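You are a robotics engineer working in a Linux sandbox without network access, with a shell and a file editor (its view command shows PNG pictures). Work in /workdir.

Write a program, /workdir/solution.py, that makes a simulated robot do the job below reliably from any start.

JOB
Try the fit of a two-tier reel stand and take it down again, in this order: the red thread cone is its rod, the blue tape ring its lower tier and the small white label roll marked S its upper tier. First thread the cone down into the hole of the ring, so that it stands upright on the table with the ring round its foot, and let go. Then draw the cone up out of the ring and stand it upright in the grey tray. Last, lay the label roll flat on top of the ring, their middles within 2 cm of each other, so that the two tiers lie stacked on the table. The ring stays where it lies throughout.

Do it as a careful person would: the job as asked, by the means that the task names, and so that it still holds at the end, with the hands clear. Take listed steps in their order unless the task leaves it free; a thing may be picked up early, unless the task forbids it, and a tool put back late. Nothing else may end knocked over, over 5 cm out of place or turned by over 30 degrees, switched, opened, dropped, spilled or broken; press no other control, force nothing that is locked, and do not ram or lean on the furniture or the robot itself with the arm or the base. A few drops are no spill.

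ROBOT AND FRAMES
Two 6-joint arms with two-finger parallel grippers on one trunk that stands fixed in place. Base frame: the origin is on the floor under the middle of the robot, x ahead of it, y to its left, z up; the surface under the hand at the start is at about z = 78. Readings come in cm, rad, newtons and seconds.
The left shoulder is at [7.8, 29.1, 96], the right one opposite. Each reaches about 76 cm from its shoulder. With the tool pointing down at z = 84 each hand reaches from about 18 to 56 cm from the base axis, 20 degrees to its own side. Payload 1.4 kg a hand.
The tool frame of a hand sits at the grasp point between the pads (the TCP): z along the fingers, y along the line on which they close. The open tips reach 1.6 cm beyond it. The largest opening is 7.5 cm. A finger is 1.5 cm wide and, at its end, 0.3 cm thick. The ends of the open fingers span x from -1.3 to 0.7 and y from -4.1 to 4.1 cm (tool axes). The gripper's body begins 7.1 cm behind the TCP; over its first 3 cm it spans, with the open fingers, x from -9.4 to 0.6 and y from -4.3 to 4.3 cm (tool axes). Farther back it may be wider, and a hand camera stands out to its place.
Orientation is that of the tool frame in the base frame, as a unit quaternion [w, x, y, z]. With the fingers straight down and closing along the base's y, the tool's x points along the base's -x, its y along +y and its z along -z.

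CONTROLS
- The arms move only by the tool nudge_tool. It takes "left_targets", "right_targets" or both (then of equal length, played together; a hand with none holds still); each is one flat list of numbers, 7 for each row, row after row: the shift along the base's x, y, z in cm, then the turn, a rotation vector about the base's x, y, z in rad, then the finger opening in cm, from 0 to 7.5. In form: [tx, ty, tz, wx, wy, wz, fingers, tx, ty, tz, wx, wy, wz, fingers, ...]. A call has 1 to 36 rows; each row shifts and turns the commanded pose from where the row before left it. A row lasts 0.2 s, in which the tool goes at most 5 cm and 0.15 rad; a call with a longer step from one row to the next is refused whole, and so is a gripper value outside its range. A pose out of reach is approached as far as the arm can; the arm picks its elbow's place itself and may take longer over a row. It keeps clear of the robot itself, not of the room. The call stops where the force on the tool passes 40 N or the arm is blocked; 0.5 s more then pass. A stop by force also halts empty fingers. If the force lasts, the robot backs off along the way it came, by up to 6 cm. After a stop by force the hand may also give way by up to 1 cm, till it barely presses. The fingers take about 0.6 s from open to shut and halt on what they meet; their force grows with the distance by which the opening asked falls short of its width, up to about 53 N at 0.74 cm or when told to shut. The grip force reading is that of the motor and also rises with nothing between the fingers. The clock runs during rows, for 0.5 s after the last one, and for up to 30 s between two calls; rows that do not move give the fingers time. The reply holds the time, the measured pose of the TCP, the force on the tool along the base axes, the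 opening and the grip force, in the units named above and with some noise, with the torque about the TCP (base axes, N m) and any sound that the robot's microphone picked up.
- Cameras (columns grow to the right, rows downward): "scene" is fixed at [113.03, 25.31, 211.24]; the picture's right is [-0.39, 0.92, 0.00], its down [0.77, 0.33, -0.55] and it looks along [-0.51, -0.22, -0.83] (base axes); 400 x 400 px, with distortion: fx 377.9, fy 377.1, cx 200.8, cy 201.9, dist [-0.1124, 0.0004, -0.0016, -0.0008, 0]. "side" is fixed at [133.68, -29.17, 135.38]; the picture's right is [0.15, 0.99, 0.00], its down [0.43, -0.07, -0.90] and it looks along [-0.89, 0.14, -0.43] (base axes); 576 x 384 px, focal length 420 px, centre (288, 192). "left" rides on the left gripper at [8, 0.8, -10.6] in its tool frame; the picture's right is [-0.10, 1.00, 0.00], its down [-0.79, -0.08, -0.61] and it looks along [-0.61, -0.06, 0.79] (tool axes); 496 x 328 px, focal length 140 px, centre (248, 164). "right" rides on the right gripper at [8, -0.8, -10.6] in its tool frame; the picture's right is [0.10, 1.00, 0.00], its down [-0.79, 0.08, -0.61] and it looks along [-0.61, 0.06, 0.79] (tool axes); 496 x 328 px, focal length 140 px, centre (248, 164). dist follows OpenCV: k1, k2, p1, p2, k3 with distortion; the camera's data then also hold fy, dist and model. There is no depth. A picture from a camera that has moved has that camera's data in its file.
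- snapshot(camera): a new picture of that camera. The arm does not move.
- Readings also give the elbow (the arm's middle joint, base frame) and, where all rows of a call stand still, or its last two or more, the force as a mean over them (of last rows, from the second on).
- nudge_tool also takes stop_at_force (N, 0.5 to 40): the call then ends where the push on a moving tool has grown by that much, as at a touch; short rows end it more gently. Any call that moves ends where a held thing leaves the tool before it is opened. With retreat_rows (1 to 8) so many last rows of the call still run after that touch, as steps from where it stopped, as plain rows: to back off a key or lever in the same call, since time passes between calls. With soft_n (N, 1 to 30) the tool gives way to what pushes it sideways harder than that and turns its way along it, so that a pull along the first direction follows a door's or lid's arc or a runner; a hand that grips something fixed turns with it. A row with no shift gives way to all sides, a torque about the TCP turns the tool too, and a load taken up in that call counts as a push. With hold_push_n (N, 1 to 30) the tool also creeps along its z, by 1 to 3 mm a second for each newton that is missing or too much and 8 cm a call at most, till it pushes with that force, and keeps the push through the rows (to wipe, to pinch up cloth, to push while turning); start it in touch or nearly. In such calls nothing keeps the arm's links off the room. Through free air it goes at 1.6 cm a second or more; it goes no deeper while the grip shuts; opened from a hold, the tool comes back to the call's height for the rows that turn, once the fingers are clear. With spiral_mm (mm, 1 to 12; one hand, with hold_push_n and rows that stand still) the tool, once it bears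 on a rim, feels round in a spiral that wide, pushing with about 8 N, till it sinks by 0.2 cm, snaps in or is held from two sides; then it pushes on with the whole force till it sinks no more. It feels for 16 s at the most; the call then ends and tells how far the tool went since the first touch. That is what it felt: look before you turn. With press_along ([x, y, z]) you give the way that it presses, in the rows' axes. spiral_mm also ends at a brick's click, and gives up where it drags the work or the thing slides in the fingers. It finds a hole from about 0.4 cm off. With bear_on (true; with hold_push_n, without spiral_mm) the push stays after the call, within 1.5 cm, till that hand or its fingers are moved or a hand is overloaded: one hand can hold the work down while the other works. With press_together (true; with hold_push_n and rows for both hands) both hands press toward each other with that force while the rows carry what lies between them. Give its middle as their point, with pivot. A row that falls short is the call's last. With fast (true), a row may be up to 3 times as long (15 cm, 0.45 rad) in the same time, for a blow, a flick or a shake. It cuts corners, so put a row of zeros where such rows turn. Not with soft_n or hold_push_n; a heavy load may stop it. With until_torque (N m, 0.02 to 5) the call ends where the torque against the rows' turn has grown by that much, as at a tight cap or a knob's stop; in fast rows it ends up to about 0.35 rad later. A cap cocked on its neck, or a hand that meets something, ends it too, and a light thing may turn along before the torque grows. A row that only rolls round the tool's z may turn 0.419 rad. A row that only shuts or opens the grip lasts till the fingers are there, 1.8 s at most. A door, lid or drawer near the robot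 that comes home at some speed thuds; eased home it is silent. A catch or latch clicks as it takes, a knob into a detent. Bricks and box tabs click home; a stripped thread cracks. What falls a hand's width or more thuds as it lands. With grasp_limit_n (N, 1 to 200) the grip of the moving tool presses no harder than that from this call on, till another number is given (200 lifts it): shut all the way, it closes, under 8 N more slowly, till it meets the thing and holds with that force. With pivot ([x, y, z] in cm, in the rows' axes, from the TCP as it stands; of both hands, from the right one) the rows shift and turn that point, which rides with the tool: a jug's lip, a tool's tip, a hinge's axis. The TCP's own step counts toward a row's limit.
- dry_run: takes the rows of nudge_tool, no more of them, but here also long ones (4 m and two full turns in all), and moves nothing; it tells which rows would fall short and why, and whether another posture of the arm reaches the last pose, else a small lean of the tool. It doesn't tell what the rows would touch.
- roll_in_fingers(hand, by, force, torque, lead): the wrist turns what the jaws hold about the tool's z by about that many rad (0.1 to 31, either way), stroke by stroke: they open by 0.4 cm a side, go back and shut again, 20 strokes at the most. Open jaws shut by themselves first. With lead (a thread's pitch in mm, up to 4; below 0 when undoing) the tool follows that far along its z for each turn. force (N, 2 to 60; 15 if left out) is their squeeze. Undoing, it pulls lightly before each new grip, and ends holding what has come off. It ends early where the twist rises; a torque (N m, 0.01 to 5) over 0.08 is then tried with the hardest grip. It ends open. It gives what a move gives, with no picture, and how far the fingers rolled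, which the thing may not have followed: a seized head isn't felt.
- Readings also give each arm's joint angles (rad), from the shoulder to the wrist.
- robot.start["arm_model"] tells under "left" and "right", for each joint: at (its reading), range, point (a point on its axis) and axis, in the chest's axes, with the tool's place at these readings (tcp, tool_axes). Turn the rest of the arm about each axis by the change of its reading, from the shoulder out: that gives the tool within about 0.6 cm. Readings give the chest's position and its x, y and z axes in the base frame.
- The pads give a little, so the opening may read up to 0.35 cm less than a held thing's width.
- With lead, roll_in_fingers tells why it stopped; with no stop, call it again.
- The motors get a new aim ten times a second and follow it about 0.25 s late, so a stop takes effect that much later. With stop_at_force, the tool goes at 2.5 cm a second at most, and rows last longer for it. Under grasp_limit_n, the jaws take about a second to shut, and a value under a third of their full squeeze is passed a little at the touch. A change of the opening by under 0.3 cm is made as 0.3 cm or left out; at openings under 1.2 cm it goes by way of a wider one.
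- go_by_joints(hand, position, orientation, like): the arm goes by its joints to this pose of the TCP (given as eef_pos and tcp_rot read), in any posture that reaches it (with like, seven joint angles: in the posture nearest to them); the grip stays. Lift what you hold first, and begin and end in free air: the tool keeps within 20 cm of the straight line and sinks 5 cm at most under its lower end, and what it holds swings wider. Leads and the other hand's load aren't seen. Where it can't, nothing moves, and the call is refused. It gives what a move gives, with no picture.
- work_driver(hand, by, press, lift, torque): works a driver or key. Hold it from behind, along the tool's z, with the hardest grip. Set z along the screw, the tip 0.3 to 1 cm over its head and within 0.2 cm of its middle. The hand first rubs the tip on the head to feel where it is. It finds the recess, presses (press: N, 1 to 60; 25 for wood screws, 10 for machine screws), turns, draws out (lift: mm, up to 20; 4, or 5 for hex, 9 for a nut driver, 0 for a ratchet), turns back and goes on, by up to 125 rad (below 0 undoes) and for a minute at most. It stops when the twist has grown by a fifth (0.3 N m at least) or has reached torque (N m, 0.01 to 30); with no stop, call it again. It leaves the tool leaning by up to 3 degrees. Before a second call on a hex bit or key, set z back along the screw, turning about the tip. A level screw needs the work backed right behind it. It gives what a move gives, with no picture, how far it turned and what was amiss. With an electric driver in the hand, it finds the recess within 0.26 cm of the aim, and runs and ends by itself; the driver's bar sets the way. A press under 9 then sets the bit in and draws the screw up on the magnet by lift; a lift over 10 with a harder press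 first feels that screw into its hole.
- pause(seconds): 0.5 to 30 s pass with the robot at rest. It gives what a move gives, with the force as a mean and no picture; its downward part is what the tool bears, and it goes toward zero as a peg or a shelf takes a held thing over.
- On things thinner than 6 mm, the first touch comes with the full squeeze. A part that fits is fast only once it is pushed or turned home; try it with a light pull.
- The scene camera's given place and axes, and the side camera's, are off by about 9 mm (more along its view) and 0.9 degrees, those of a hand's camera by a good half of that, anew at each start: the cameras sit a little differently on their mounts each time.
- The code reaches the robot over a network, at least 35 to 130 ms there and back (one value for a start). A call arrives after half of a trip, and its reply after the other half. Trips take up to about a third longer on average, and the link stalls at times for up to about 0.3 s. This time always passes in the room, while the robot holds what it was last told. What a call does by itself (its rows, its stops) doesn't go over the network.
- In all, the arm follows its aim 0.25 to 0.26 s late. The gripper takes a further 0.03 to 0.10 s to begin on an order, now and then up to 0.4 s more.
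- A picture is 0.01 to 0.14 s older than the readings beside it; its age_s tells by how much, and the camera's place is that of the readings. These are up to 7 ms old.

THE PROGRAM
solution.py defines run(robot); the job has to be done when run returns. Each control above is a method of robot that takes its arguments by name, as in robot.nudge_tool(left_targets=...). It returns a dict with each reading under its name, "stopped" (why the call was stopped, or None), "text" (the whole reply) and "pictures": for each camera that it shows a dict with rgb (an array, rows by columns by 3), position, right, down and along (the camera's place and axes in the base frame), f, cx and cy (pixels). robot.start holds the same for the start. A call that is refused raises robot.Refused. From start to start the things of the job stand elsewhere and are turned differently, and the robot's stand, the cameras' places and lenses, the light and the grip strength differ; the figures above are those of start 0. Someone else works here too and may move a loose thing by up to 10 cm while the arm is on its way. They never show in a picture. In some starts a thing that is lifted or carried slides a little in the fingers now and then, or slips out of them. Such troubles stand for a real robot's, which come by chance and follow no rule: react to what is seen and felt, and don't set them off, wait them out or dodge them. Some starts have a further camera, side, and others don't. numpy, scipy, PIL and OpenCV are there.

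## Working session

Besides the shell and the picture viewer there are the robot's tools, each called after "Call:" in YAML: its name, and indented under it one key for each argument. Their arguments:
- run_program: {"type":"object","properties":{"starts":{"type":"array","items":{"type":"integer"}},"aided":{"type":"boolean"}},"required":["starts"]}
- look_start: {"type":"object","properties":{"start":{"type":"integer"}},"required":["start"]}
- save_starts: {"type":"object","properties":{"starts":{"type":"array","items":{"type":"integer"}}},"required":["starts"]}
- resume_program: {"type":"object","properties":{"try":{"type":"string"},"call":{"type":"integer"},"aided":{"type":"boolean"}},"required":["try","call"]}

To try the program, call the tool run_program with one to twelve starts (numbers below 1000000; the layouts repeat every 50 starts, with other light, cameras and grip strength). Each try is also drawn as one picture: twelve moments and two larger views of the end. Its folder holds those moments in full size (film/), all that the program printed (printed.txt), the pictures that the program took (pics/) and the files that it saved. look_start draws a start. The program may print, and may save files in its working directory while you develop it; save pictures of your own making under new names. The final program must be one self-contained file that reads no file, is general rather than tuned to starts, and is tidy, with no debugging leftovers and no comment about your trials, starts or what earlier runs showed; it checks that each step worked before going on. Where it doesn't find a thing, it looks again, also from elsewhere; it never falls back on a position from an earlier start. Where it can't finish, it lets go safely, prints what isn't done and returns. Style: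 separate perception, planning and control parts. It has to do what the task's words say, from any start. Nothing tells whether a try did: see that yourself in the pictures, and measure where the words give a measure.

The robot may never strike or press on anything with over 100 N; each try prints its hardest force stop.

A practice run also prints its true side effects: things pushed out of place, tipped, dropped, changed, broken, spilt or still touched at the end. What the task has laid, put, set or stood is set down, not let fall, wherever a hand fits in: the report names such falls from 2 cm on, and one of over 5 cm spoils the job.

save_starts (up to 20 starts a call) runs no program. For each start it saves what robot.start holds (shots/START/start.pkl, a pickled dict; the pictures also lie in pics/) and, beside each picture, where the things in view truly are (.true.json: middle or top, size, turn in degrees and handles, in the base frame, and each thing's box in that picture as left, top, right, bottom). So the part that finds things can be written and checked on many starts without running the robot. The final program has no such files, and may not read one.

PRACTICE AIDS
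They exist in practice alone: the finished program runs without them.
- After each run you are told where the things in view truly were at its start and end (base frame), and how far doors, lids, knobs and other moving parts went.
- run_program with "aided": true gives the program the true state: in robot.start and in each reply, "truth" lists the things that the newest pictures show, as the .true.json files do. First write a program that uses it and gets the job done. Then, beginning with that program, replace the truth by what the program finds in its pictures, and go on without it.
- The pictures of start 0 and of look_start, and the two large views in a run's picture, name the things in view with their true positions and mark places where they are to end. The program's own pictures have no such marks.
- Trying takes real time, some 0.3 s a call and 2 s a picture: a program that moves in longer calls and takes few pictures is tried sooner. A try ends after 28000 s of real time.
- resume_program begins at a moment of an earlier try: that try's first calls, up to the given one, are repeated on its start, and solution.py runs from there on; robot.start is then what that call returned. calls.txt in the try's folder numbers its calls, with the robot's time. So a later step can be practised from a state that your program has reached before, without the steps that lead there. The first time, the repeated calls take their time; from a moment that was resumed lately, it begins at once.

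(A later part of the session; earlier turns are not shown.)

```bash
cd /workdir && cat src/c_plan.py
```

```text
# ---------------------------------------------------------------------------------------------- planning

TOOL_DOWN = np.diag([-1.0, 1.0, -1.0])
WRIST_IN_TOOL = np.array([-4.4, 0.0, -24.0])
SHOULDER_OFFSET, SHOULDER_Z = 2.0, 96.0
WRIST_REACH = 50.4                       # from the shoulder, with the elbow still a little bent
TILTS = np.radians(np.arange(24, 57))    # of the tool, outward from straight down
TRAVEL_Z = 98.0
CLEARANCE = 1.4                          # under a carried thing
CONE_GRIP_HEIGHT = 7.4
LYING_OPENING = 6.2
ROLL_GRIP_OPENING = 5.2
FINGER_SPAN_IN_HOLE = 2.0
WEDGE_ANGLE = np.radians(21)             # between the tool's z and the middle line of a finger


class ArmPlanner:
    """Poses for one arm. The tool leans away from the arm's base, so that the fingers close level."""

    def __init__(self, base, eye):
        self.base, self.eye = level(np.array(base, float)), eye

    def outward(self, place):
        return unit(level(place - self.base))

    def pose(self, position, tilt):
        outward = self.outward(position)
        return Pose(position, turn(np.arctan2(outward[1], outward[0]) * UP) @ turn([0.0, -tilt, 0.0]) @ TOOL_DOWN)

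    def polar(self, distance, bearing, z, tilt):
        return self.pose(self.base + [distance * np.cos(bearing), distance * np.sin(bearing), z], tilt)

    def reaches(self, pose):
        wrist = self.eye.reading_for(pose).apply(WRIST_IN_TOOL)
        return np.hypot(norm(level(wrist - self.base)) - SHOULDER_OFFSET, wrist[2] - SHOULDER_Z) < WRIST_REACH

    def tilt_for(self, positions):
        """The least tilt with which the hand reaches all these positions."""
        return next((tilt for tilt in TILTS if all(self.reaches(self.pose(p, tilt)) for p in positions)), TILTS[-1])

    def lookout(self, place, back=11.0, z=TRAVEL_Z):
        position = at_height(place - back * self.outward(place), z)
        return self.pose(position, max(self.tilt_for([position]), np.radians(30)))

    def cone_grip(self, cone, tilt):
        return self.pose(cone.position + CONE_GRIP_HEIGHT * cone.axis + 0.2 * self.outward(cone.position), tilt)

    def lying_grip(self, cone, tilt, height, aside):
        """Across a toppled cone, at this height along it, with both fingertips clear of what it lies on."""
        place = cone.apply([0.0, 0.0, height])
        usual = self.pose(place, tilt)
        closing = unit(np.cross(usual.axis, cone.axis))
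        closing *= np.copysign(1.0, closing @ usual.axes[:, 1])
        grip = Pose(place + aside * closing, np.column_stack([np.cross(closing, usual.axis), closing, usual.axis]))
        lowest = min(grip.apply(part)[:, 2].min() for part in gripper_parts(LYING_OPENING)[1:])
        return grip.shifted(max(place[2] - 2.0 - lowest, 0.0) / grip.axis[2] * grip.axis)

    def lying_choice(self, poses):
        """The tilt, height and offset of the lying grip that leaves most room beside the fingers."""
        cone = poses[CONE]
        tilt = next((tilt for tilt in np.arange(0.0, 0.7, 0.04)
                     if self.reaches(self.lying_grip(cone, tilt, 9.0, 0.0).shifted(4.0 * UP))), 0.7)
        tips = [[x, y * (LYING_OPENING / 2 + 0.3), 1.0] for x in (-0.8, FINGER_FACE) for y in (-1, 1)]

        def room(choice):
            points = self.lying_grip(cone, *choice).apply(tips)
            return min([0.6] + [gaps(other, pose, points).min() for other, pose in poses.items() if other is not CONE])

        return max(((tilt, height, aside) for height in (8.8, 9.4, 8.0) for aside in (0.0, -0.45, 0.45)), key=room)

    def righting_path(self, cone, tool, floor):
        """Tool poses that tip a cone up over the edge of its foot, while it swings between the fingers.

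        Its weight swings it at first. Then the edge is pressed on the floor, whose friction does the rest.
        """
        swing = turn_between(cone.axis, UP)
        heel = cone.position + CONE_FOOT_RADIUS * np.cross(cone.axis, unit(swing))
        lever, pivot = tool.position - heel, at_height(heel, floor)
        end = pivot + turn(swing) @ lever
        usual = self.pose(end, self.tilt_for([end])).axes
        spin = turn_between(turn(swing) @ tool.axes[:, 1], usual[:, 1])
        slip = turn_vector((turn(spin) @ turn(swing) @ tool.axes).T @ usual)
        count = 2 + int(cone.lean / 0.35)
        for share in np.arange(1, count + 1) / count:
            press = 0.8 * ((1 - share) * cone.lean < 0.7)
            axes = turn(share * swing) @ turn(min(1.6 * share, 1.0) * spin @ turn(swing)) @ tool.axes
            yield Pose(pivot + turn(share * swing) @ lever - press * UP, axes @ turn(share * slip))

    def roll_grip(self, roll, tilt):
        """One finger in the core hole, as deep as its wedge allows, and the other outside the wall."""
        depth, corner_ahead = finger_in_hole(tilt)
        hole = roll.apply([0.0, 0.0, ROLL_HEIGHT])
        axes = turn(turn_between(UP, roll.axis)) @ self.pose(hole, tilt).axes
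        corner = hole - depth * roll.axis + corner_ahead * np.cross(axes[:, 1], roll.axis)
        return Pose(corner - axes @ [FINGER_FACE, -(ROLL_GRIP_OPENING / 2 + 0.1), FINGER_TIP], axes)

    def carrying(self, grip, foot, tilt):
        """The tool pose that brings a held thing's foot to this place; grip is its pose in the tool frame.

        The thing is kept upright, unless the place is only reached with a little more tilt.
        """
        axes = self.pose(foot, tilt).axes
        slant = turn_between(axes @ grip.axis, UP)
        axes = turn(unit(slant) * np.clip(norm(slant) - 0.02, 0.0, 0.3)) @ axes
        for _ in range(15):
            pose = Pose(foot - axes @ grip.position, axes)
            if self.reaches(pose):
                break
            axes = axes @ turn([0.0, -0.015, 0.0])
        return pose


def finger_in_hole(tilt):
    """How deep the lowest corner of a tilted finger goes into the roll's hole, and how far ahead of its middle."""
    depths = np.arange(0.6, 1.9, 0.05)
    z, _, slope_x = FINGER_SECTIONS.T
    rise, out = np.array([[np.sin(tilt), np.cos(tilt)], [np.cos(tilt), -np.sin(tilt)]]) @ [FINGER_FACE - slope_x, FINGER_TIP - z]
    behind, ahead = depths * np.tan(tilt), np.maximum.accumulate(np.interp(depths, rise, out))
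    last = np.flatnonzero(behind + ahead < FINGER_SPAN_IN_HOLE)[-1]
    return depths[last], (behind[last] - ahead[last]) / 2 - 0.08


def gaps(thing, pose, points):
    """How far these points lie from a thing's wall, seen from above."""
    local = np.abs(pose.inverse().apply(level(points) + pose.position[2] * UP)[:, :2])
    if thing.is_round:
        return np.linalg.norm(local, axis=1) - thing.radius
    beyond = local - TRAY_HALF
    return np.linalg.norm(np.maximum(beyond, 0.0), axis=1) - np.minimum(beyond.max(1), 0.0)


def carry_height(thing, start, end, poses):
    """The lowest height of a carried thing's foot that clears all that stands along its way."""
    way = start + np.linspace(0, 1, 40)[:, None] * (end - start)
    return CLEARANCE + max([TABLE_Z] + [pose.position[2] + other.height for other, pose in poses.items()
                                        if other is not thing and gaps(other, pose, way).min() < thing.radius + 3.5])


def eased_shares(distance, angle, step):
    """Shares of a move for its rows, with a gentle start and end."""
    for count in range(1, 200):
        weights = np.minimum(np.minimum(np.arange(count) + 1, count - np.arange(count)), 3)
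        shares = weights / weights.sum()
        if shares.max() * distance <= step and shares.max() * angle <= 0.1:
            break
    return shares
```

```bash
cd /workdir && cat src/d_control.py src/z_debug.py src/p_topple.py
```

```text
# ----------------------------------------------------------------------------------------------- control

FREE_STEP, CARRY_STEP, FINE_STEP = 3.5, 1.8, 0.6  # cm in a row
GUARD_FORCE = 28.0
MOST_ROWS = 36
JOINT_SLACK = 4.5  # how far the command may run ahead before the hand begins to follow
TOUCH_STALL = 1.3  # and how far once it has followed, before that counts as a touch
FIRST_LEG, LONGEST_LEG = 1.5, 6.0
TOPPLED = 0.7      # rad of lean, beyond which the cone is stood up before it is picked
SQUEEZE = {CONE: 30.0, ROLL: 45.0}
SWING_SQUEEZE = 6.0
LOWERING = {(CONE, RING): (RING_HEIGHT + 0.5, 0.17), (CONE, TRAY): (3.0, 1.0), (ROLL, RING): (0.7, 0.3)}  # gate, tolerance
ATTEMPTS = 10


class Hand:
    """One arm with its gripper and camera. Its poses are true ones, not those that the motors read."""

    def __init__(self, robot, side):
        self.robot, self.side = robot, side
        self.reading, self.width = self.read(robot.start)
        self.eye = HandEye(robot.start["pictures"][side], self.reading)
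        base = np.array(robot.start["arm_model"][side]["point"][0]) + robot.start["chest position"]
        self.plan = ArmPlanner(base, self.eye)
        self.opening = FULL_OPENING
        self.lead = np.zeros(6)  # of the command over the reading: the joints are soft and stick
        self.held = self.grip = None    # the thing in the fingers and its pose in the tool frame
        self.tilt = self.origin = None  # of the tool as it took the thing, and where that stood

    def read(self, reply):
        w, x, y, z = reply[self.side + "_tcp_rot"]
        pose = Pose(reply[self.side + "_eef_pos"], Rotation.from_quat([x, y, z, w]).as_matrix())
        return pose, reply[self.side + "_gripper_width"]

    @property
    def tool(self):
        return self.eye.true_pose(self.reading)

    @property
    def load(self):
        """The pose of the held thing."""
        return self.tool @ self.grip

    def carrying(self, foot):
        return self.plan.carrying(self.grip, foot, self.tilt)

    def way_to(self, reading):
        return np.append(reading.position - self.reading.position, turn_vector(reading.axes @ self.reading.axes.T))

    def send(self, steps, **options):
        """Play these shifts and turns of the command."""
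        rows = [float(value) for step in steps for value in (*step, self.opening)]
        try:
            reply = self.robot.nudge_tool(**{self.side + "_targets": rows}, **options)
        except self.robot.Refused as refusal:
            raise Setback(str(refusal))
        reading, self.width = self.read(reply)
        moved = self.way_to(reading)
        self.eye.drift(norm(moved[:3]), norm(moved[3:]))
        self.reading = reading
        limit = np.array([1.8] * 3 + [0.06] * 3)
        self.lead = np.zeros(6) if reply["stopped"] else np.clip(self.lead + np.sum(steps, 0) - moved, -limit, limit)
        trace(" send", np.sum(steps, 0)[:3], "moved", moved[:3], "lead", self.lead[:3], "F", reply[self.side + "_wrist_force"], "w", self.width, reply[self.side + "_grasp_force"], reply["stopped"] or "", {k: v for k, v in reply.items() if "sound" in k or "heard" in k} or "", "t", reply["time_s"])  #DBG
        if self.held and reply[self.side + "_grasp_force"] < 2.0:
            thing, self.held = self.held, None
            raise Setback(f"the {thing.name} has slipped out of the fingers")
        if reply["stopped"]:
            raise Setback(reply["stopped"])

    def move(self, goal, step=FINE_STEP):
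        """Go straight to a pose. A short move counts on the joints' lag staying as it is."""
        way = self.way_to(self.eye.reading_for(goal))
        if norm(way[:3]) > 6.0 and not self.held:
            way -= self.lead
        steps = eased_shares(norm(way[:3]), norm(way[3:]), step)[:, None] * way
        options = {"stop_at_force": GUARD_FORCE} if step <= FINE_STEP else {}
        for first in range(0, len(steps), MOST_ROWS):
            self.send(steps[first:first + MOST_ROWS], **options)

    def guide(self, goal_now, back, stride, gate=0.0, tolerance=np.inf):
        """Feed the hand along a line to a goal in short moves, correcting sideways in each.

        goal_now gives the goal anew before each move, and back is the line's direction from it. The hand passes
        the gate, a distance before the goal, only when it is within the tolerance of the line. Where it meets
        something it eases off. Returns how far it has stayed short.
        """
        stall, most_stall = 0.0, JOINT_SLACK
        for _ in range(30):
            goal = goal_now()
            offset = self.tool.position - goal.position
            to_go = offset @ back
            aside = norm(offset - to_go * back)
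            trace("guide to_go", to_go, "aside", aside, "stall", stall)  #DBG
            if to_go < 0.15:
                return 0.0
            target = max(to_go - min(stride, max(0.6, 0.6 * abs(to_go - gate), gate - to_go + 0.6)), 0.0)
            if aside > tolerance and to_go > gate - 0.35:
                target = max(target, min(gate, to_go))
            before = self.tool.position
            self.move(goal.shifted(target * back))
            asked, made = to_go - target, (before - self.tool.position) @ back
            if asked > 0.1 and made > 0.6 * asked:
                stall, most_stall = 0.0, TOUCH_STALL
            else:
                stall += asked - made
            if stall > most_stall:
                self.move(self.tool.shifted(0.8 * stall * back))
                trace("touch at", to_go - made)  #DBG
                return to_go - made
        raise Setback("the hand does not come into line")

    def lift(self, height):
        """Go straight up, in short moves while the joints take up their slack."""
        goal = self.tool.shifted(height * UP)
        if self.guide(lambda: goal, -UP, 1.2, gate=height) > 1.0:
            raise Setback("the hand does not rise")

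    def travel(self, goal):
        """Take the empty hand to a pose, over all that stands on the table."""
        if self.tool.position[2] < TRAVEL_Z - 3.0 and norm(level(goal.position - self.tool.position)) > 8.0:
            self.move(self.plan.lookout(self.tool.position, back=3.0), CARRY_STEP)
        self.move(goal, FREE_STEP)

    def set_fingers(self, opening, **options):
        self.opening = opening
        self.send(np.zeros((3, 6)), **options)

    def grasp(self, thing, pose, force, widths):
        self.set_fingers(0.0, grasp_limit_n=force)
        if not widths[0] < self.width < widths[1]:
            raise Setback(f"the grip missed the {thing.name}")
        self.held, self.grip, self.origin = thing, self.tool.inverse() @ pose, pose.position

    def set_down(self):
        """Go straight down till the load rests on something."""
        lowest = min(self.load.apply(part)[:, 2].min() for part in self.held.parts)
        goal = self.tool.shifted((TABLE_Z - lowest) * UP)
        self.guide(lambda: goal, UP, 1.0)

    def let_go(self, thing):
        """Open the fingers and draw them clear of a thing."""
        self.held = None
        if thing is ROLL:
            self.set_fingers(ROLL_GRIP_OPENING)
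            self.lift(2.5)
        else:
            self.set_fingers(FULL_OPENING)
            self.move(self.tool.shifted(-5.0 * self.tool.axis))
        self.move(self.tool.shifted(4.0 * UP - 4.0 * self.plan.outward(self.tool.position)), CARRY_STEP)

    def picture(self):
        picture = self.robot.snapshot(camera=self.side)["pictures"][self.side]
        self.reading = self.eye.reading_of(picture)
        return picture

    def view(self):
        view = View(self.picture())
        view.camera = self.eye.camera(self.reading)
        return view.behind([self.tool.apply(part) for part in gripper_parts(self.width)])

    def calibrate(self):
        """Hold the fingers up against the wall to see how the camera sits."""
        for bearing, tilt in ((0.0, 70), (-0.2, 80), (0.2, 62)):
            if not self.eye.is_calibrated:
                self.travel(self.plan.polar(42.0, bearing, 104.0, np.radians(tilt)))
                self.eye.calibrate(self.picture(), self.width)
        if not self.eye.is_calibrated:
            raise Failure(f"the {self.side} camera does not show the fingers")

    def park(self):
        self.travel(self.plan.polar(27.0, np.sign(self.plan.base[1]) * 0.5, 103.0, np.radians(20)))


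class Job:
    def __init__(self, robot):
        self.robot = robot
        self.left, self.right = Hand(robot, "left"), Hand(robot, "right")
        self.table = Table()
        self.poses = self.table.poses
        self.fixed_cameras = [name for name in ("scene", "side") if name in robot.start["pictures"]]
        for thing in THINGS:
            self.table.survey([robot.start["pictures"][name] for name in self.fixed_cameras], thing)

    # Looking

    def fixed_pictures(self):
        return [self.robot.snapshot(camera=name)["pictures"][name] for name in self.fixed_cameras]

    def look(self, hand, *wanted):
        """Take a picture with a hand's camera. Returns the things seen, and whether each stands upright."""
        view = hand.view()
        if hand.held:
            self.poses[hand.held] = hand.load
        seen = self.table.observe(view, hand.eye, hand.reading, wanted, hand.held)
        if hand.held in seen:
            hand.grip = hand.tool.inverse() @ self.poses[hand.held]
        trace_look(self, hand, view, seen)  #DBG
        return seen

    def seek(self, hand, thing, *others):
        """Bring a thing into view of the empty hand, from elsewhere if need be. Returns what the hand then sees."""
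        for bearing in (None, None, 0.0, -0.45, 0.45, -0.9, 0.9, None):
            if bearing is not None:
                hand.travel(hand.plan.polar(32.0, bearing, 104.0, np.radians(25)))
            elif thing in self.poses:
                hand.travel(hand.plan.lookout(self.poses[thing].position))
            seen = self.look(hand, thing, *others)
            if thing in seen:
                return seen
            self.table.survey(self.fixed_pictures(), thing)
        raise Failure(f"the {thing.name} was not found")

    def watch(self, hand, thing):
        """The pose of a thing that the hand is closing in on."""
        before = self.poses[thing].position
        if thing not in self.look(hand, thing):
            raise Setback(f"the {thing.name} is out of sight")
        if norm(self.poses[thing].position - before) > 2.5:
            raise Setback(f"the {thing.name} has moved")
        return self.poses[thing]

    def is_placed(self, thing, base, seen):
        offset = self.poses[base].inverse().apply(self.poses[thing].position)[:2]
        trace("placed?", seen[thing], offset)  #DBG
        return seen[thing] and bool(np.all(np.abs(offset) < TRAY_HALF) if base is TRAY else norm(offset) < 1.4)

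    # Picking up

    def pick(self, hand, thing, base):
        """Take a thing, with a tilt of the tool at which the hand also reaches the base."""
        z = TABLE_Z + 5.0 + (CONE_GRIP_HEIGHT if thing is CONE else ROLL_HEIGHT)
        hand.tilt = tilt = hand.plan.tilt_for([at_height(self.poses[end].position, z) for end in (thing, base)])
        trace("== put", thing.name, base.name, "tilt", np.degrees(tilt))  #DBG
        outward = hand.plan.outward(self.poses[thing].position)
        if thing is CONE:
            opening, widths, grip_for = FULL_OPENING, (4.2, 6.4), hand.plan.cone_grip
            back, distance, gate, tolerance, short = unit(UP - outward), 9.0, 5.5, 0.45, 1.0
        else:
            opening, widths, grip_for = ROLL_GRIP_OPENING, (2.8, 4.6), hand.plan.roll_grip
            back = unit(turn(turn_between(UP, self.poses[thing].axis)) @ (UP - np.tan(tilt - WEDGE_ANGLE) * outward))
            distance, gate, tolerance, short = 6.5, finger_in_hole(tilt)[0] + 0.5, 0.2, 0.4
        hand.set_fingers(opening)
        hand.move(grip_for(self.poses[thing], tilt).shifted(distance * back), CARRY_STEP)
        if hand.guide(lambda: grip_for(self.watch(hand, thing), tilt), back, 2.5, gate, tolerance) > short:
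            raise Setback(f"the fingers do not get round the {thing.name}")
        hand.grasp(thing, self.poses[thing], SQUEEZE[thing], widths)
        self.look(hand)

    def stand_up(self, hand):
        """Take the toppled cone lightly near its top, tip it up onto its foot and let go."""
        choice = hand.plan.lying_choice(self.poses)
        trace("== stand up", *choice)  #DBG
        grip = hand.plan.lying_grip(self.poses[CONE], *choice)
        hand.set_fingers(LYING_OPENING)
        hand.move(grip.shifted(-10.0 * grip.axis), CARRY_STEP)
        if hand.guide(lambda: hand.plan.lying_grip(self.watch(hand, CONE), *choice), -grip.axis, 2.5, 4.5, 0.3) > 1.3:
            raise Setback("the fingers do not get round the toppled cone")
        hand.grasp(CONE, self.poses[CONE], SWING_SQUEEZE, (3.8, 5.9))
        for _ in range(4):
            self.look(hand)
            if hand.load.lean < 0.2:
                break
            floor = self.table.floor_under(CONE, hand.tool.position)
            height = hand.load.inverse().apply(hand.tool.position)[2]
            for pose in hand.plan.righting_path(hand.load, hand.tool, floor):
                hand.move(pose)
            hand.grip = hand.tool.inverse() @ Pose(hand.tool.position - height * UP)
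        hand.set_down()
        hand.let_go(CONE)

    # Setting down

    def carry(self, hand, place_now, *wanted):
        """Lift the load just clear of what stands along the way, and take it over a place in short legs."""
        z, leg = TABLE_Z, FIRST_LEG
        for _ in range(30):
            foot, place = hand.load.position, place_now()
            way = level(place - foot)
            if norm(way) < 1.0:
                return
            z = max(z, carry_height(hand.held, foot, place, self.poses))
            if foot[2] < z - 0.8:
                hand.lift(z - foot[2])
                leg = FIRST_LEG
            else:
                hand.move(hand.carrying(at_height(foot + min(leg, norm(way)) * unit(way), z)))
                leg = min(2 * leg, LONGEST_LEG)
            self.look(hand, *wanted)
        raise Setback("the hand does not get to its place")

    def lower(self, hand, base, *wanted):
        """Lower the load into or onto the middle of the base."""
        gate, tolerance = LOWERING[hand.held, base]

        def goal_now():
            before = self.poses[base].position
            is_unseen = not set(wanted) <= set(self.look(hand, *wanted))
            place = self.poses[base].position
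            floor = self.table.floor_under(hand.held, place)
            if norm(place - before) > 2.5 or (is_unseen and hand.load.position[2] > floor + gate + 0.3):
                raise Setback(f"the {base.name} is not where it was")
            return hand.carrying(at_height(place, floor))

        if hand.guide(goal_now, UP, 1.5, gate, tolerance) > 1.2:
            raise Setback(f"the {hand.held.name} does not come down")

    def put(self, hand, thing, base):
        """Take a thing and set it down in or on a base, till it is seen to stand there."""
        wanted = () if base is TRAY else (base,)  # a hand's camera sees too little of the tray from over it
        is_set_down = is_troubled = False
        for _ in range(ATTEMPTS):
            try:
                if is_troubled and hand.held:
                    hand.set_fingers(0.0, grasp_limit_n=SQUEEZE[thing])
                    hand.lift(1.5)
                    self.look(hand, *wanted)
                elif is_troubled:
                    hand.let_go(thing)
                is_troubled = False
                if not hand.held:
                    hand.calibrate()
                    if base not in self.poses:
                        self.seek(hand, base)
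                    seen = self.seek(hand, thing, *wanted)
                    if is_set_down and self.is_placed(thing, base, seen):
                        return
                    is_set_down = False
                    if thing is CONE and self.poses[CONE].lean > TOPPLED:
                        self.stand_up(hand)
                        continue
                    self.pick(hand, thing, base)
                self.carry(hand, lambda: self.poses[base].position, *wanted)
                if base is TRAY:
                    self.table.locate_tray(self.fixed_pictures())
                    self.carry(hand, lambda: self.poses[base].position)
                self.lower(hand, base, *wanted)
                is_set_down = True
                hand.let_go(thing)
            except Setback as setback:
                trace("!! SETBACK", setback)  #DBG
                is_troubled = True
        raise Failure(f"the {thing.name} could not be set down at the {base.name}")

    def withdraw(self, hand):
        """Set down what a hand still holds where it was taken from, and take the hand away."""
        thing = hand.held
        if thing:
            with suppress(Setback):
                self.carry(hand, lambda: hand.origin)
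            with suppress(Setback):
                if hand.held:
                    hand.set_down()
            with suppress(Setback):
                hand.let_go(thing)
        with suppress(Setback):
            hand.park()


def run(robot):
    job = Job(robot)
    steps = [(job.left, CONE, RING, "thread the cone into the ring"),
             (job.left, CONE, TRAY, "stand the cone in the tray"),
             (job.right, ROLL, RING, "lay the label roll on the ring")]
    working = job.right
    for index, (hand, thing, base, _) in enumerate(steps):
        if hand is not working:
            job.withdraw(working)
            working = hand
        try:
            job.put(hand, thing, base)
        except Failure as failure:
            print(f"Stopped, because {failure}. Not done:", "; ".join(step[-1] for step in steps[index:]))
            break
    job.withdraw(working)


# ================= development harness
import pickle, os, traceback
np.set_printoptions(precision=2, suppress=True, linewidth=200)
_F = open("out.txt", "w"); _LOG = []; _TRUTH = {}
_NAMES = {"thread cone": "thread cone", "tape ring": "masking tape", "label roll": "label roll", "tray": "sorting tray"}
def trace(*a):
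    print(*[round(float(x), 2) if isinstance(x, (float, np.floating)) else x for x in a], file=_F, flush=True)
def trace_look(job, hand, view, seen):
    txt = []
    for t, st in seen.items():
        p = job.table.poses[t]; tr = _TRUTH.get(_NAMES[t.name])
        s = f"{t.name.split()[-1]}{'' if st else '*'} {p.position}"
        if not st: s += f" ax{np.degrees(p.axis[:2]).round(1)}"
        if tr: s += f" T{tr.get('centre', tr.get('top'))[:2]} z{tr.get('foot_top_z', [0])[0]} t{tr.get('tilt')}"
        txt.append(s)
    trace(f"LOOK {len(_LOG)} {hand.side} tcp", hand.tool.position, "err", np.degrees(hand.eye.error[:3]).round(1), hand.eye.error[3], " | ".join(txt))
    im = np.ascontiguousarray(view.rgb[..., ::-1].astype(np.uint8)); im = cv2.resize(im, None, fx=2, fy=2, interpolation=cv2.INTER_CUBIC)
    for t in seen:
        p = job.table.poses[t]
        for u in view.project(p.apply(t.outline(p.inverse().apply(view.camera.position))[:, :3])):
            if abs(u).max() < 2000: cv2.circle(im, (int(u[0] * 2 + 1), int(u[1] * 2 + 1)), 1, (0, 255, 0), -1)
    cv2.imwrite(f"ov{len(_LOG):03d}.jpg", im[:480, 96:-96])
class _Proxy:
    def __init__(s, r): s._r = r; s.start = r.start; s.Refused = r.Refused; s._note(r.start)
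    def _note(s, r):
        for t in r.get("truth", []): _TRUTH[t["name"]] = t
    def __getattr__(s, n):
        def f(**k):
            r = getattr(s._r, n)(**k); _LOG.append((n, k, r)); s._note(r); return r
        return f
_run = run
def run(robot):
    try: _run(_Proxy(robot))
    except Exception: traceback.print_exc(file=_F); print(traceback.format_exc().splitlines()[-1][:200])
    finally: _F.flush(); pickle.dump((robot.start, _LOG), open("log.pkl", "wb"))

def topple(job, yaw=None):
    hand = job.left
    job.right.park()
    hand.calibrate()
    job.seek(hand, CONE, RING)
    yaw = np.radians(_TRUTH["thread cone"]["yaw"] + YAW) if yaw is None else yaw
    way = np.array([np.cos(yaw), np.sin(yaw), 0.0])
    for _ in range(3):
        place = job.table.poses[CONE].position
        trace("TOPPLE toward", way, "outward", hand.plan.outward(place))
        hand.set_fingers(1.5)
        try:
            hand.move(hand.plan.pose(at_height(place - 6.5 * way, 96), 0.4), CARRY_STEP)
            hand.move(hand.plan.pose(at_height(place - 6.5 * way, 88.5), 0.4), CARRY_STEP)
            hand.move(hand.plan.pose(at_height(place + 5.5 * way, 89), 0.4), 1.2)
        except Setback as e:
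            trace("topple setback", e)
        hand.move(hand.tool.shifted(8 * UP), CARRY_STEP)
        hand.set_fingers(FULL_OPENING)
        job.seek(hand, CONE, RING)
        if job.poses[CONE].lean > 1: break

YAW = 0
class Done(Exception): pass
def run(robot):
    job = Job(robot)
    topple(job)
    def stop(*a): raise Done("standing again")
    job.pick = stop
    job.put(job.left, CONE, RING)
```

```bash
cd /workdir && ls runs | tail -20; cat ovc.py sh.py t12.py summ.py; python3 t12.py 015_start10 | head -80
```

```text
012_start22
012_start5
012_start9
013_start0
013_start1
013_start10
013_start3
013_start7
013_start8
014_start0
014_start1
014_start10
014_start3
014_start8
015_start0
015_start10
015_start12
015_start15
015_start3
015_start8
import sys,cv2,numpy as np
ims=[]
x0,y0,x1,y1=150,0,650,420
for a in sys.argv[1:]:
    d,i=a.split(':'); 
    for j in i.split(','):
        im=cv2.imread(f'runs/{d}/ov{int(j):03d}.jpg')[y0:y1,x0:x1].copy(); cv2.putText(im,d[4:]+' '+j,(5,20),0,0.6,(0,255,255),2); ims.append(im)
cols=3
while len(ims)%cols: ims.append(ims[0]*0)
cv2.imwrite("v/c.png",np.vstack([np.hstack(ims[j:j+cols]) for j in range(0,len(ims),cols)]))
import sys,re
d=sys.argv[1]; pat=sys.argv[2]; a,b=int(sys.argv[3]),int(sys.argv[4]); nth=int(sys.argv[5]) if len(sys.argv)>5 else 0
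L=[l for l in open(f'runs/{d}/out.txt').read().splitlines() if not l.startswith(('  saw','   level','survey')) or len(sys.argv)>6]
i=[k for k,l in enumerate(L) if pat in l][nth]
for l in L[max(0,i-a):i+b]:
    l=re.sub(r' +',' ',l).replace('[ ','[').replace(' ]',']'); l=re.sub(r' err \[.*?\] \S+','',l); l=re.sub(r' t [\d.]+$','',l)
    print(l[:200])
import sys,glob,re
for d in [x for a in sys.argv[1:] for x in sorted(glob.glob(f'runs/{a}'))]:
    L=open(d+'/out.txt').read().splitlines(); print(d); n=0; last=''
    for k,l in enumerate(L):
        l=re.sub(r' +',' ',l).replace('[ ','[')
        l=re.sub(r' err \[.*?\] \S+','',l).split('|')[0][:130]
        if l.startswith('LOOK'): last=l
        if l.startswith(('==','!!','TOPPLE','topple','touch')): print('  ',last); print(l); last=''
        if l.startswith(' send [0. 0. 0.]') and re.search(r' w [345]\.\d+ [1-9]\d?\.',l): print('  ',last); n=3; print('  GRIP',l.split('] w')[1][:12])
        elif l.startswith('LOOK') and n>0: n-=1; print('     ',l); last=''
import sys,glob,pickle,re,numpy as np
def summ(d):
    st,log=pickle.load(open(d+'/log.pkl','rb'))
    txt=open(d+'/out.txt').read().splitlines()
    ev=[l for l in txt if l.startswith(('!!','==','placed','Traceback','<run','mount')) or 'stopped in' in l]
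    T={}; ring=[]
    for t in st.get('truth',[]): T[t['name']]=t
    for n,k,r in log:
        for t in r.get('truth',[]):
            T[t['name']]=t
            if t['name']=='masking tape': ring.append(t['centre'][:2])
    out=[]
    for l in ev:
        if l.startswith('=='): out.append('T'+l.split()[-1].split('.')[0])
        elif l.startswith('mount'): out.append('m'+l.split()[-1])
        elif l.startswith('placed'): out.append('P'+re.sub(r'\s+',' ',l[7:]).replace('True','+').replace('False','-').replace(' ',''))
        elif l.startswith('!!'): out.append('!'+l[11:70])
        elif 'stopped in' in l: pass
        else: out.append(l[:100])
    s=''
    if ring:
        ring=np.array(ring); s+=' ringmove %.1f'%np.linalg.norm(ring-ring[0],axis=1).max()
        if 'label roll' in T: s+=' roll-ring %.1f z%.1f t%s'%(np.linalg.norm(np.array(T['label roll']['centre'][:2])-ring[-1]),T['label roll']['centre'][2],T['label roll']['tilt'])
    print(d.split('/')[-1],len(log),s,' '.join(out))
for a in sys.argv[1:]:
    for d in sorted(glob.glob(f'runs/{a}_*'),key=lambda x:int(x.split('start')[1])): summ(d)
runs/015_start10
   LOOK 5 left tcp [33.76 7.42 97.86] cone [42.39 -2.97 78. ] T[41.9, -0.9] z78.0 t0 
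TOPPLE toward [-0.29 0.96 0. ] outward [0.74 -0.67 0. ]
   LOOK 15 left tcp [33.13 7.64 98.01] cone* [41.99 1.3 82.31] ax[-9.6 56.1] T[41.0, 8.3] z75.9 t97 
== stand up 0.0 8.8 0.0
   LOOK 32 left tcp [40.2 10.59 80.41] cone* [41.43 1.88 81.25] ax[-7.2 56.7] T[41.0, 8.3] z75.9 t97
  GRIP  5.32 6.6 t 
      LOOK 34 left tcp [40.07 10.69 80.42] cone* [41.01 1.81 80.58] ax[-5.8 57. ] T[40.7, 8.3] z76.1 t97
      LOOK 41 left tcp [41.11 -1.41 85.64] ring [52.88 1.41 78. ] T[53.1, 2.9] z78.0 t0
      LOOK 46 left tcp [33.23 7.13 98.14] cone* [47.37 -8.38 81.29] ax[-39.4 41.4] T[44.4, -3.3] z76.4 t97 
   
== stand up 0.04 8.8 0.0
   LOOK 69 left tcp [41.92 -1.98 80.62] cone* [48.05 -8.38 81.25] ax[-40.2 40.7] T[44.4, -3.3] z76.4 t97 
  GRIP  5.27 8.5 t 
      LOOK 71 left tcp [41.79 -1.87 80.32] cone* [48.19 -8.26 81.19] ax[-40.4 40.4] T[44.5, -3.2] z76.2 t97 
   
!! SETBACK the thread cone has slipped out of the fingers
      LOOK 80 left tcp [40.14 -0.72 98.28] cone* [50.95 -11.39 81.83] ax[-41.3 39.4] T[47.3, -6.5] z76.2 t97 
   
== stand up 0.24 8.8 0.0
      LOOK 83 left tcp [42.95 -3.64 91.16] cone* [51. -11.51 81.36] ax[-41.3 39.5] T[47.3, -6.5] z76.2 t97 
   LOOK 99 left tcp [44.84 -5.38 80.31] cone* [51.3 -11.31 81.43] ax[-41.5 39.2] T[47.3, -6.5] z76.2 t97 
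  GRIP  5.27 4.8 t 
      LOOK 101 left tcp [44.93 -5.37 79.98] cone* [51.28 -11.37 81.41] ax[-41.5 39.1] T[47.3, -6.6] z76.3 t97 
      LOOK 108 left tcp [53.37 -13.25 85.89] 
      LOOK 113 left tcp [45.72 -4.97 98.36] cone* [61.72 -17.1 81.33] ax[-46. 34.] T[57.5, -13.0] z75.3 t97 
   
== stand up 0.7 8.8 0.0
   LOOK 132 left tcp [54.86 -12.16 80.6 ] cone* [61.9 -17.35 81.55] ax[-45.5 34.2] T[57.5, -13.0] z75.3 t97
  GRIP  5.18 4.9 t 
      LOOK 134 left tcp [54.9 -12.19 80.64] cone* [61.86 -17.39 81.54] ax[-45.5 34.2] T[57.4, -13.1] z75.3 t97
      LOOK 141 left tcp [58.02 -14.43 85.4 ] roll [58.43 -26.04 78. ] T[58.2, -24.8] z78.0 t0
      LOOK 146 left tcp [48.08 -6.15 98.21] cone* [60.98 -16.36 81.15] ax[-43.3 37.3] T[56.9, -11.9] z75.3 t97 
   
== stand up 0.64 8.8 0.0
   LOOK 167 left tcp [54.32 -10.91 80.53] cone* [60.94 -16.83 81.51] ax[-42.8 37.6] T[56.9, -11.9] z75.3 t97
  GRIP  5.16 9.2 t 
      LOOK 169 left tcp [54.35 -11.01 80.49] cone* [60.92 -16.8 81.5 ] ax[-42.6 37.8] T[56.9, -12.0] z75.3 t97
      LOOK 176 left tcp [57.8 -14.27 84.58] roll [58.07 -25.81 78. ] T[58.2, -24.8] z78.0 t0
      LOOK 181 left tcp [48.32 -5.92 99.22] cone* [63.9 -19.91 81.13] ax[-43.1 37.5] T[60.1, -15.1] z75.3 t97 
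   
== stand up 0.7 8.8 0.0
   LOOK 198 left tcp [56.19 -12.58 83.21] cone* [64.87 -19.88 81.71] ax[-42.9 37.4] T[60.1, -15.1] z75.3 t97
touch at 3.39
   
!! SETBACK the fingers do not get round the toppled cone
   LOOK 206 left tcp [54.71 -11.06 99.57] cone* [64.29 -19.44 81.55] ax[-43.5 37.3] T[60.1, -15.1] z75.3 t97
== stand up 0.7 8.8 0.0
   LOOK 225 left tcp [56.28 -12.84 82.08] cone* [65.01 -20.04 81.79] ax[-42.9 37.4] T[60.1, -15.1] z75.3 t97
touch at 2.14
   
!! SETBACK the fingers do not get round the toppled cone
   LOOK 233 left tcp [54.84 -11.57 99.89] cone* [64.22 -19.29 81.47] ax[-43.5 37.3] T[60.1, -15.1] z75.3 t97
== stand up 0.7 8.8 0.0
   LOOK 250 left tcp [56.39 -12.8 82.8 ] cone* [64.84 -20.17 81.54] ax[-42.8 37.7] T[60.1, -15.1] z75.3 t97
touch at 3.05
   
!! SETBACK the fingers do not get round the toppled cone
   LOOK 258 left tcp [54.65 -11.25 99.51] cone* [63.94 -19.38 81.41] ax[-42.8 37.9] T[60.1, -15.1] z75.3 t97
== stand up 0.7 8.8 0.0
   LOOK 277 left tcp [56.38 -12.99 82.42] cone* [64.87 -20.09 81.67] ax[-42.9 37.5] T[60.1, -15.1] z75.3 t97
touch at 2.6
   
!! SETBACK the fingers do not get round the toppled cone
   LOOK 285 left tcp [54.5 -11.36 99.75] cone* [64.15 -19.27 81.58] ax[-43.4 37.4] T[60.1, -15.1] z75.3 t97
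== stand up 0.7 8.8 0.0
   LOOK 304 left tcp [56.33 -13.07 82.7 ] cone* [64.91 -19.97 81.67] ax[-43. 37.5] T[60.1, -15.1] z75.3 t97
touch at 2.78
   
!! SETBACK the fingers do not get round the toppled cone
```

```bash
cd /workdir && python3 sh.py 015_start10 'LOOK 32 ' 0 22; python3 ovc.py 015_start10:32,34,41,71,108,141
```

```text
LOOK 32 left tcp [40.2 10.59 80.41] cone* [41.43 1.88 81.25] ax[-7.2 56.7] T[41.0, 8.3] z75.9 t97
guide to_go -0.22 aside 0.12 stall 0.0
 send [0. 0. 0.] moved [-0. 0.2 0.] lead [-0.15 -1.8 -0.38] F [-0.1, -0.9, 1.2] w 5.32 6.6
LOOK 34 left tcp [40.07 10.69 80.42] cone* [41.01 1.81 80.58] ax[-5.8 57.] T[40.7, 8.3] z76.1 t97
 send [0.11 -1.08 2.77] moved [0.19 -0.71 2.46] lead [-0.23 -1.8 -0.08] F [-6.4, 2.9, -2.2] w 5.32 6.4
 send [0.09 -1.99 2.2] moved [0.14 -2.03 2.13] lead [-0.28 -1.76 -0.01] F [-7.8, 3.3, -1.9] w 5.32 6.7
 send [0.16 -2.02 1.47] moved [0.2 -1.82 1.15] lead [-0.32 -1.8 0.31] F [1.6, -1.5, -1.1] w 5.32 6.4
 send [0.2 -2.56 0.32] moved [0.15 -2.4 -0.35] lead [-0.28 -1.8 0.98] F [9.5, -3.6, -1.4] w 5.32 6.9
 send [0.3 -2.64 0.83] moved [0.08 -2.53 0.77] lead [-0.05 -1.8 1.03] F [1.4, -0.7, -1.9] w 5.32 6.4
 send [0.47 -2.54 -0.45] moved [0.35 -2.54 -0.44] lead [0.06 -1.8 1.03] F [6.3, -4.3, -1.4] w 5.32 5.9
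LOOK 41 left tcp [41.11 -1.41 85.64] ring [52.88 1.41 78.] T[53.1, 2.9] z78.0 t0
guide to_go -1.37 aside 0.0 stall 0.0
 send [0. 0. 0.] moved [0.19 -0.18 0.05] lead [-0.12 -1.62 0.98] F [4.8, -3.0, -2.0] w 7.51 0.1
 send [-1.55 1.31 4.57] moved [-1.12 1.06 5.07] lead [-0.55 -1.37 0.48] F [-0.2, 0.9, -1.4] w 7.51 0.0
 send [-2.98 2.66 4.] moved [-2.83 2.47 4.28] lead [-0.71 -1.17 0.2] F [3.7, -1.6, 0.6] w 7.51 0.1
 send [-3.74 5.16 2.77] moved [-4.08 5.27 3.08] lead [-0.37 -1.28 -0.11] F [0.9, -2.6, 0.8] w 7.51 0.0
LOOK 46 left tcp [33.23 7.13 98.14] cone* [47.37 -8.38 81.29] ax[-39.4 41.4] T[44.4, -3.3] z76.4 t97 | ring [52.31 1.57 78.] T[53.1, 2.9] z78.0 t0
== stand up 0.04 8.8 0.0
 send [0. 0. 0.] moved [-0. 0.06 -0.13] lead [-0.37 -1.34 0.02] F [0.4, -2.0, 0.0] w 6.29 0.0
 send [8.15 -7.61 -7.29] moved [8.28 -7.4 -6.84] lead [-0.5 -1.55 -0.43] F [-11.0, 8.3, -3.4] w 6.29 0.1
LOOK 49 left tcp [41.45 -0.3 91.53] cone* [47.73 -8.39 81.38] ax[-39.7 41.2] T[44.4, -3.3] z76.4 t97 | ring [52.52 1.69 78.] T[53.1, 2.9] z78.0 t0
guide to_go 10.7 aside 1.48 stall 0.0
```

View /workdir/v/c.png

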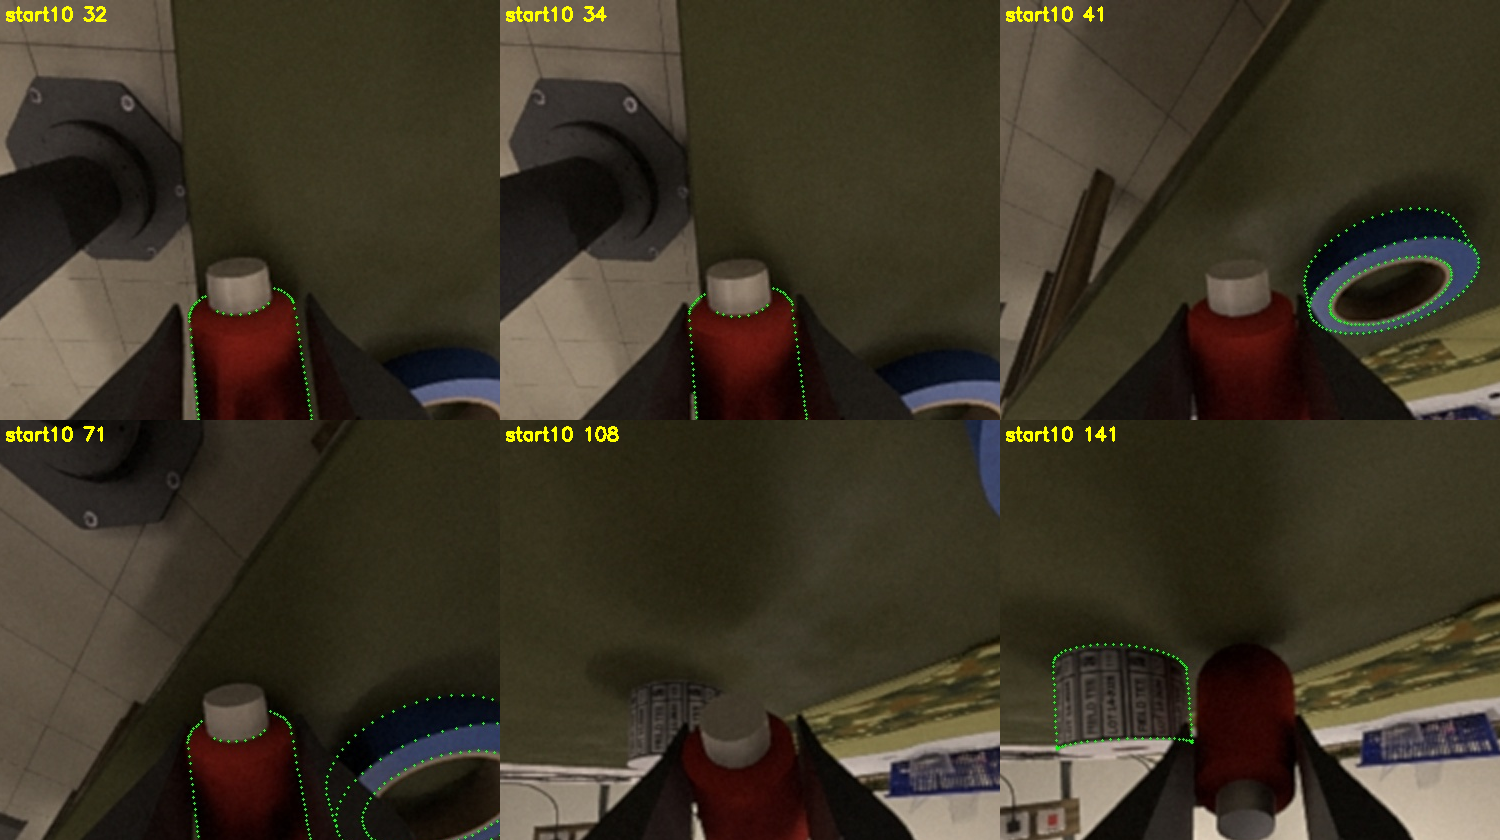

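```bash
cd /workdir && python3 t12.py 015_start0 015_start3 015_start8 | head -60; python3 sh.py 015_start3 '== stand up' 0 70 | grep -v guide | tail -22
```

```text
runs/015_start0
   LOOK 5 left tcp [24.66 24.78 98.28] cone [37.72 17.67 78. ] T[36.8, 19.2] z78.0 t0 
TOPPLE toward [0.77 0.64 0. ] outward [0.93 -0.36 0. ]
   LOOK 15 left tcp [28.03 21.82 97.61] cone* [38.96 18.12 83.12] ax[53.5 18.9] T[46.0, 21.0] z75.3 t97 
== stand up 0.0 8.8 0.0
   LOOK 32 left tcp [48.74 21.78 81.5 ] cone* [40.47 18.75 81.46] ax[53.1 20.8] T[46.0, 21.0] z75.3 t97
touch at 0.56
   
  GRIP  5.06 5.1 t 
      LOOK 36 left tcp [48.61 21.99 81.07] cone* [40.43 18.86 81.46] ax[53.2 20.4] T[46.0, 21.1] z75.3 t97
      LOOK 43 left tcp [37.03 17.56 86.62] cone* [36.28 17.74 77.97] ax[-1.1 1.6] T[36.4, 18.6] z77.9 t2
      LOOK 48 left tcp [25.75 21.42 97.99] cone [36.83 17.35 78. ] T[36.5, 18.8] z78.0 t0 
runs/015_start3
   LOOK 5 left tcp [28.59 19.16 97.86] cone [39.09 12.67 78. ] T[39.0, 13.6] z78.0 t0 
TOPPLE toward [0.97 0.26 0. ] outward [0.89 -0.46 0. ]
   LOOK 13 left tcp [29.64 17.75 98.27] cone [37.17 6.69 78. ] T[37.3, 7.7] z78.0 t0 
TOPPLE toward [0.97 0.26 0. ] outward [0.8 -0.6 0. ]
   LOOK 23 left tcp [29.52 14.31 98.12] cone* [39.32 8.38 82.55] ax[53.8 18.2] T[46.0, 10.9] z76.2 t97 
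== stand up 0.0 8.8 0.0
   LOOK 44 left tcp [48.19 11.54 80.67] cone* [40.13 8.56 81.75] ax[53.4 19.4] T[46.0, 10.9] z76.2 t97 
  GRIP  5.07 4.4 t 
      LOOK 46 left tcp [48.19 11.48 80.44] cone* [40.11 8.53 81.72] ax[53.4 19.5] T[45.9, 10.9] z76.2 t97 
      LOOK 53 left tcp [37.71 6.91 86.49] cone* [37.09 7.54 78.05] ax[-1.8 -0.1] T[37.1, 8.0] z78.0 t1
      LOOK 58 left tcp [27.92 13.9 98.15] cone [37.61 7.61 78. ] T[37.2, 8.1] z78.0 t0 
runs/015_start8
   LOOK 5 left tcp [42.46 10.63 98.27] cone [53.25 5.62 78. ] T[52.7, 6.1] z78.0 t0 
TOPPLE toward [-0.24 -0.97 0. ] outward [0.89 -0.46 0. ]
   LOOK 16 left tcp [41.22 9.2 98.39] cone* [49.87 3.37 82.32] ax[-13.9 -55.1] T[48.4, -2.5] z75.3 t97 
== stand up 0.28 8.8 0.0
   LOOK 35 left tcp [47.48 -5.23 81.22] cone* [49.99 3.09 81.91] ax[-14.5 -54.9] T[48.4, -2.5] z75.3 t97 
  GRIP  5.08 6.3 t 
      LOOK 37 left tcp [47.55 -5.33 81.11] cone* [49.75 3.19 81.85] ax[-13.1 -55.3] T[48.3, -2.4] z75.3 t97 
      LOOK 44 left tcp [51.09 6.92 87.33] cone* [48.25 7.74 78.57] ax[15.9 -3.6] T[49.8, 7.6] z77.6 t17
      LOOK 47 left tcp [48.82 7.29 86.54] cone* [48.01 7.54 77.67] ax[-0.3 1.3] T[48.1, 8.1] z78.0 t0
 send [-3.16 -0.85 -0.42] moved [-2.76 -1.06 0.23] lead [-1.03 0.3 -0.53] F [2.7, -0.7, 2.4] w 5.07 3.8
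 send [-2.79 -0.67 -1.12] moved [-2.03 -1.17 -0.52] lead [-1.8 0.81 -1.14] F [3.5, -1.3, 2.5] w 5.03 5.0
LOOK 53 left tcp [37.71 6.91 86.49] cone* [37.09 7.54 78.05] ax[-1.8 -0.1] T[37.1, 8.0] z78.0 t1
 send [0. 0. 0.] moved [-1.27 0.56 -0.57] lead [-0.52 0.25 -0.57] F [1.8, 0.2, 1.0] w 7.49 0.1
 send [-1.6 1.15 4.59] moved [-2.26 1.54 3.56] lead [0.14 -0.14 0.46] F [0.3, 0.4, -1.0] w 7.49 0.1
 send [-3.21 2.39 4.] moved [-2.71 2.02 4.5] lead [-0.36 0.23 -0.04] F [6.0, -3.3, 2.3] w 7.49 0.2
 send [-3.3 2.95 4.02] moved [-3.5 2.79 4.22] lead [-0.16 0.39 -0.24] F [3.8, -2.3, 2.0] w 7.49 0.0
LOOK 58 left tcp [27.92 13.9 98.15] cone [37.61 7.61 78.] T[37.2, 8.1] z78.0 t0 | ring [46.19 -3.38 78.] T[45.6, -2.6] z78.0 t0
Traceback (most recent call last):
 File "solution.py", line 1291, in run
 try: _run(_Proxy(robot))
 ~~~~^^^^^^^^^^^^^^^
 File "solution.py", line 1256, in run
 job.put(job.left, CONE, RING)
 ~~~~~~~^^^^^^^^^^^^^^^^^^^^^^
 File "solution.py", line 1182, in put
 self.pick(hand, thing, base)
 ~~~~~~~~~^^^^^^^^^^^^^^^^^^^
 File "solution.py", line 1254, in stop
 def stop(*a): raise Done("standing again")
 ^^^^^^^^^^^^^^^^^^^^^^^^^^^^
<run_path>.Done: standing again
```

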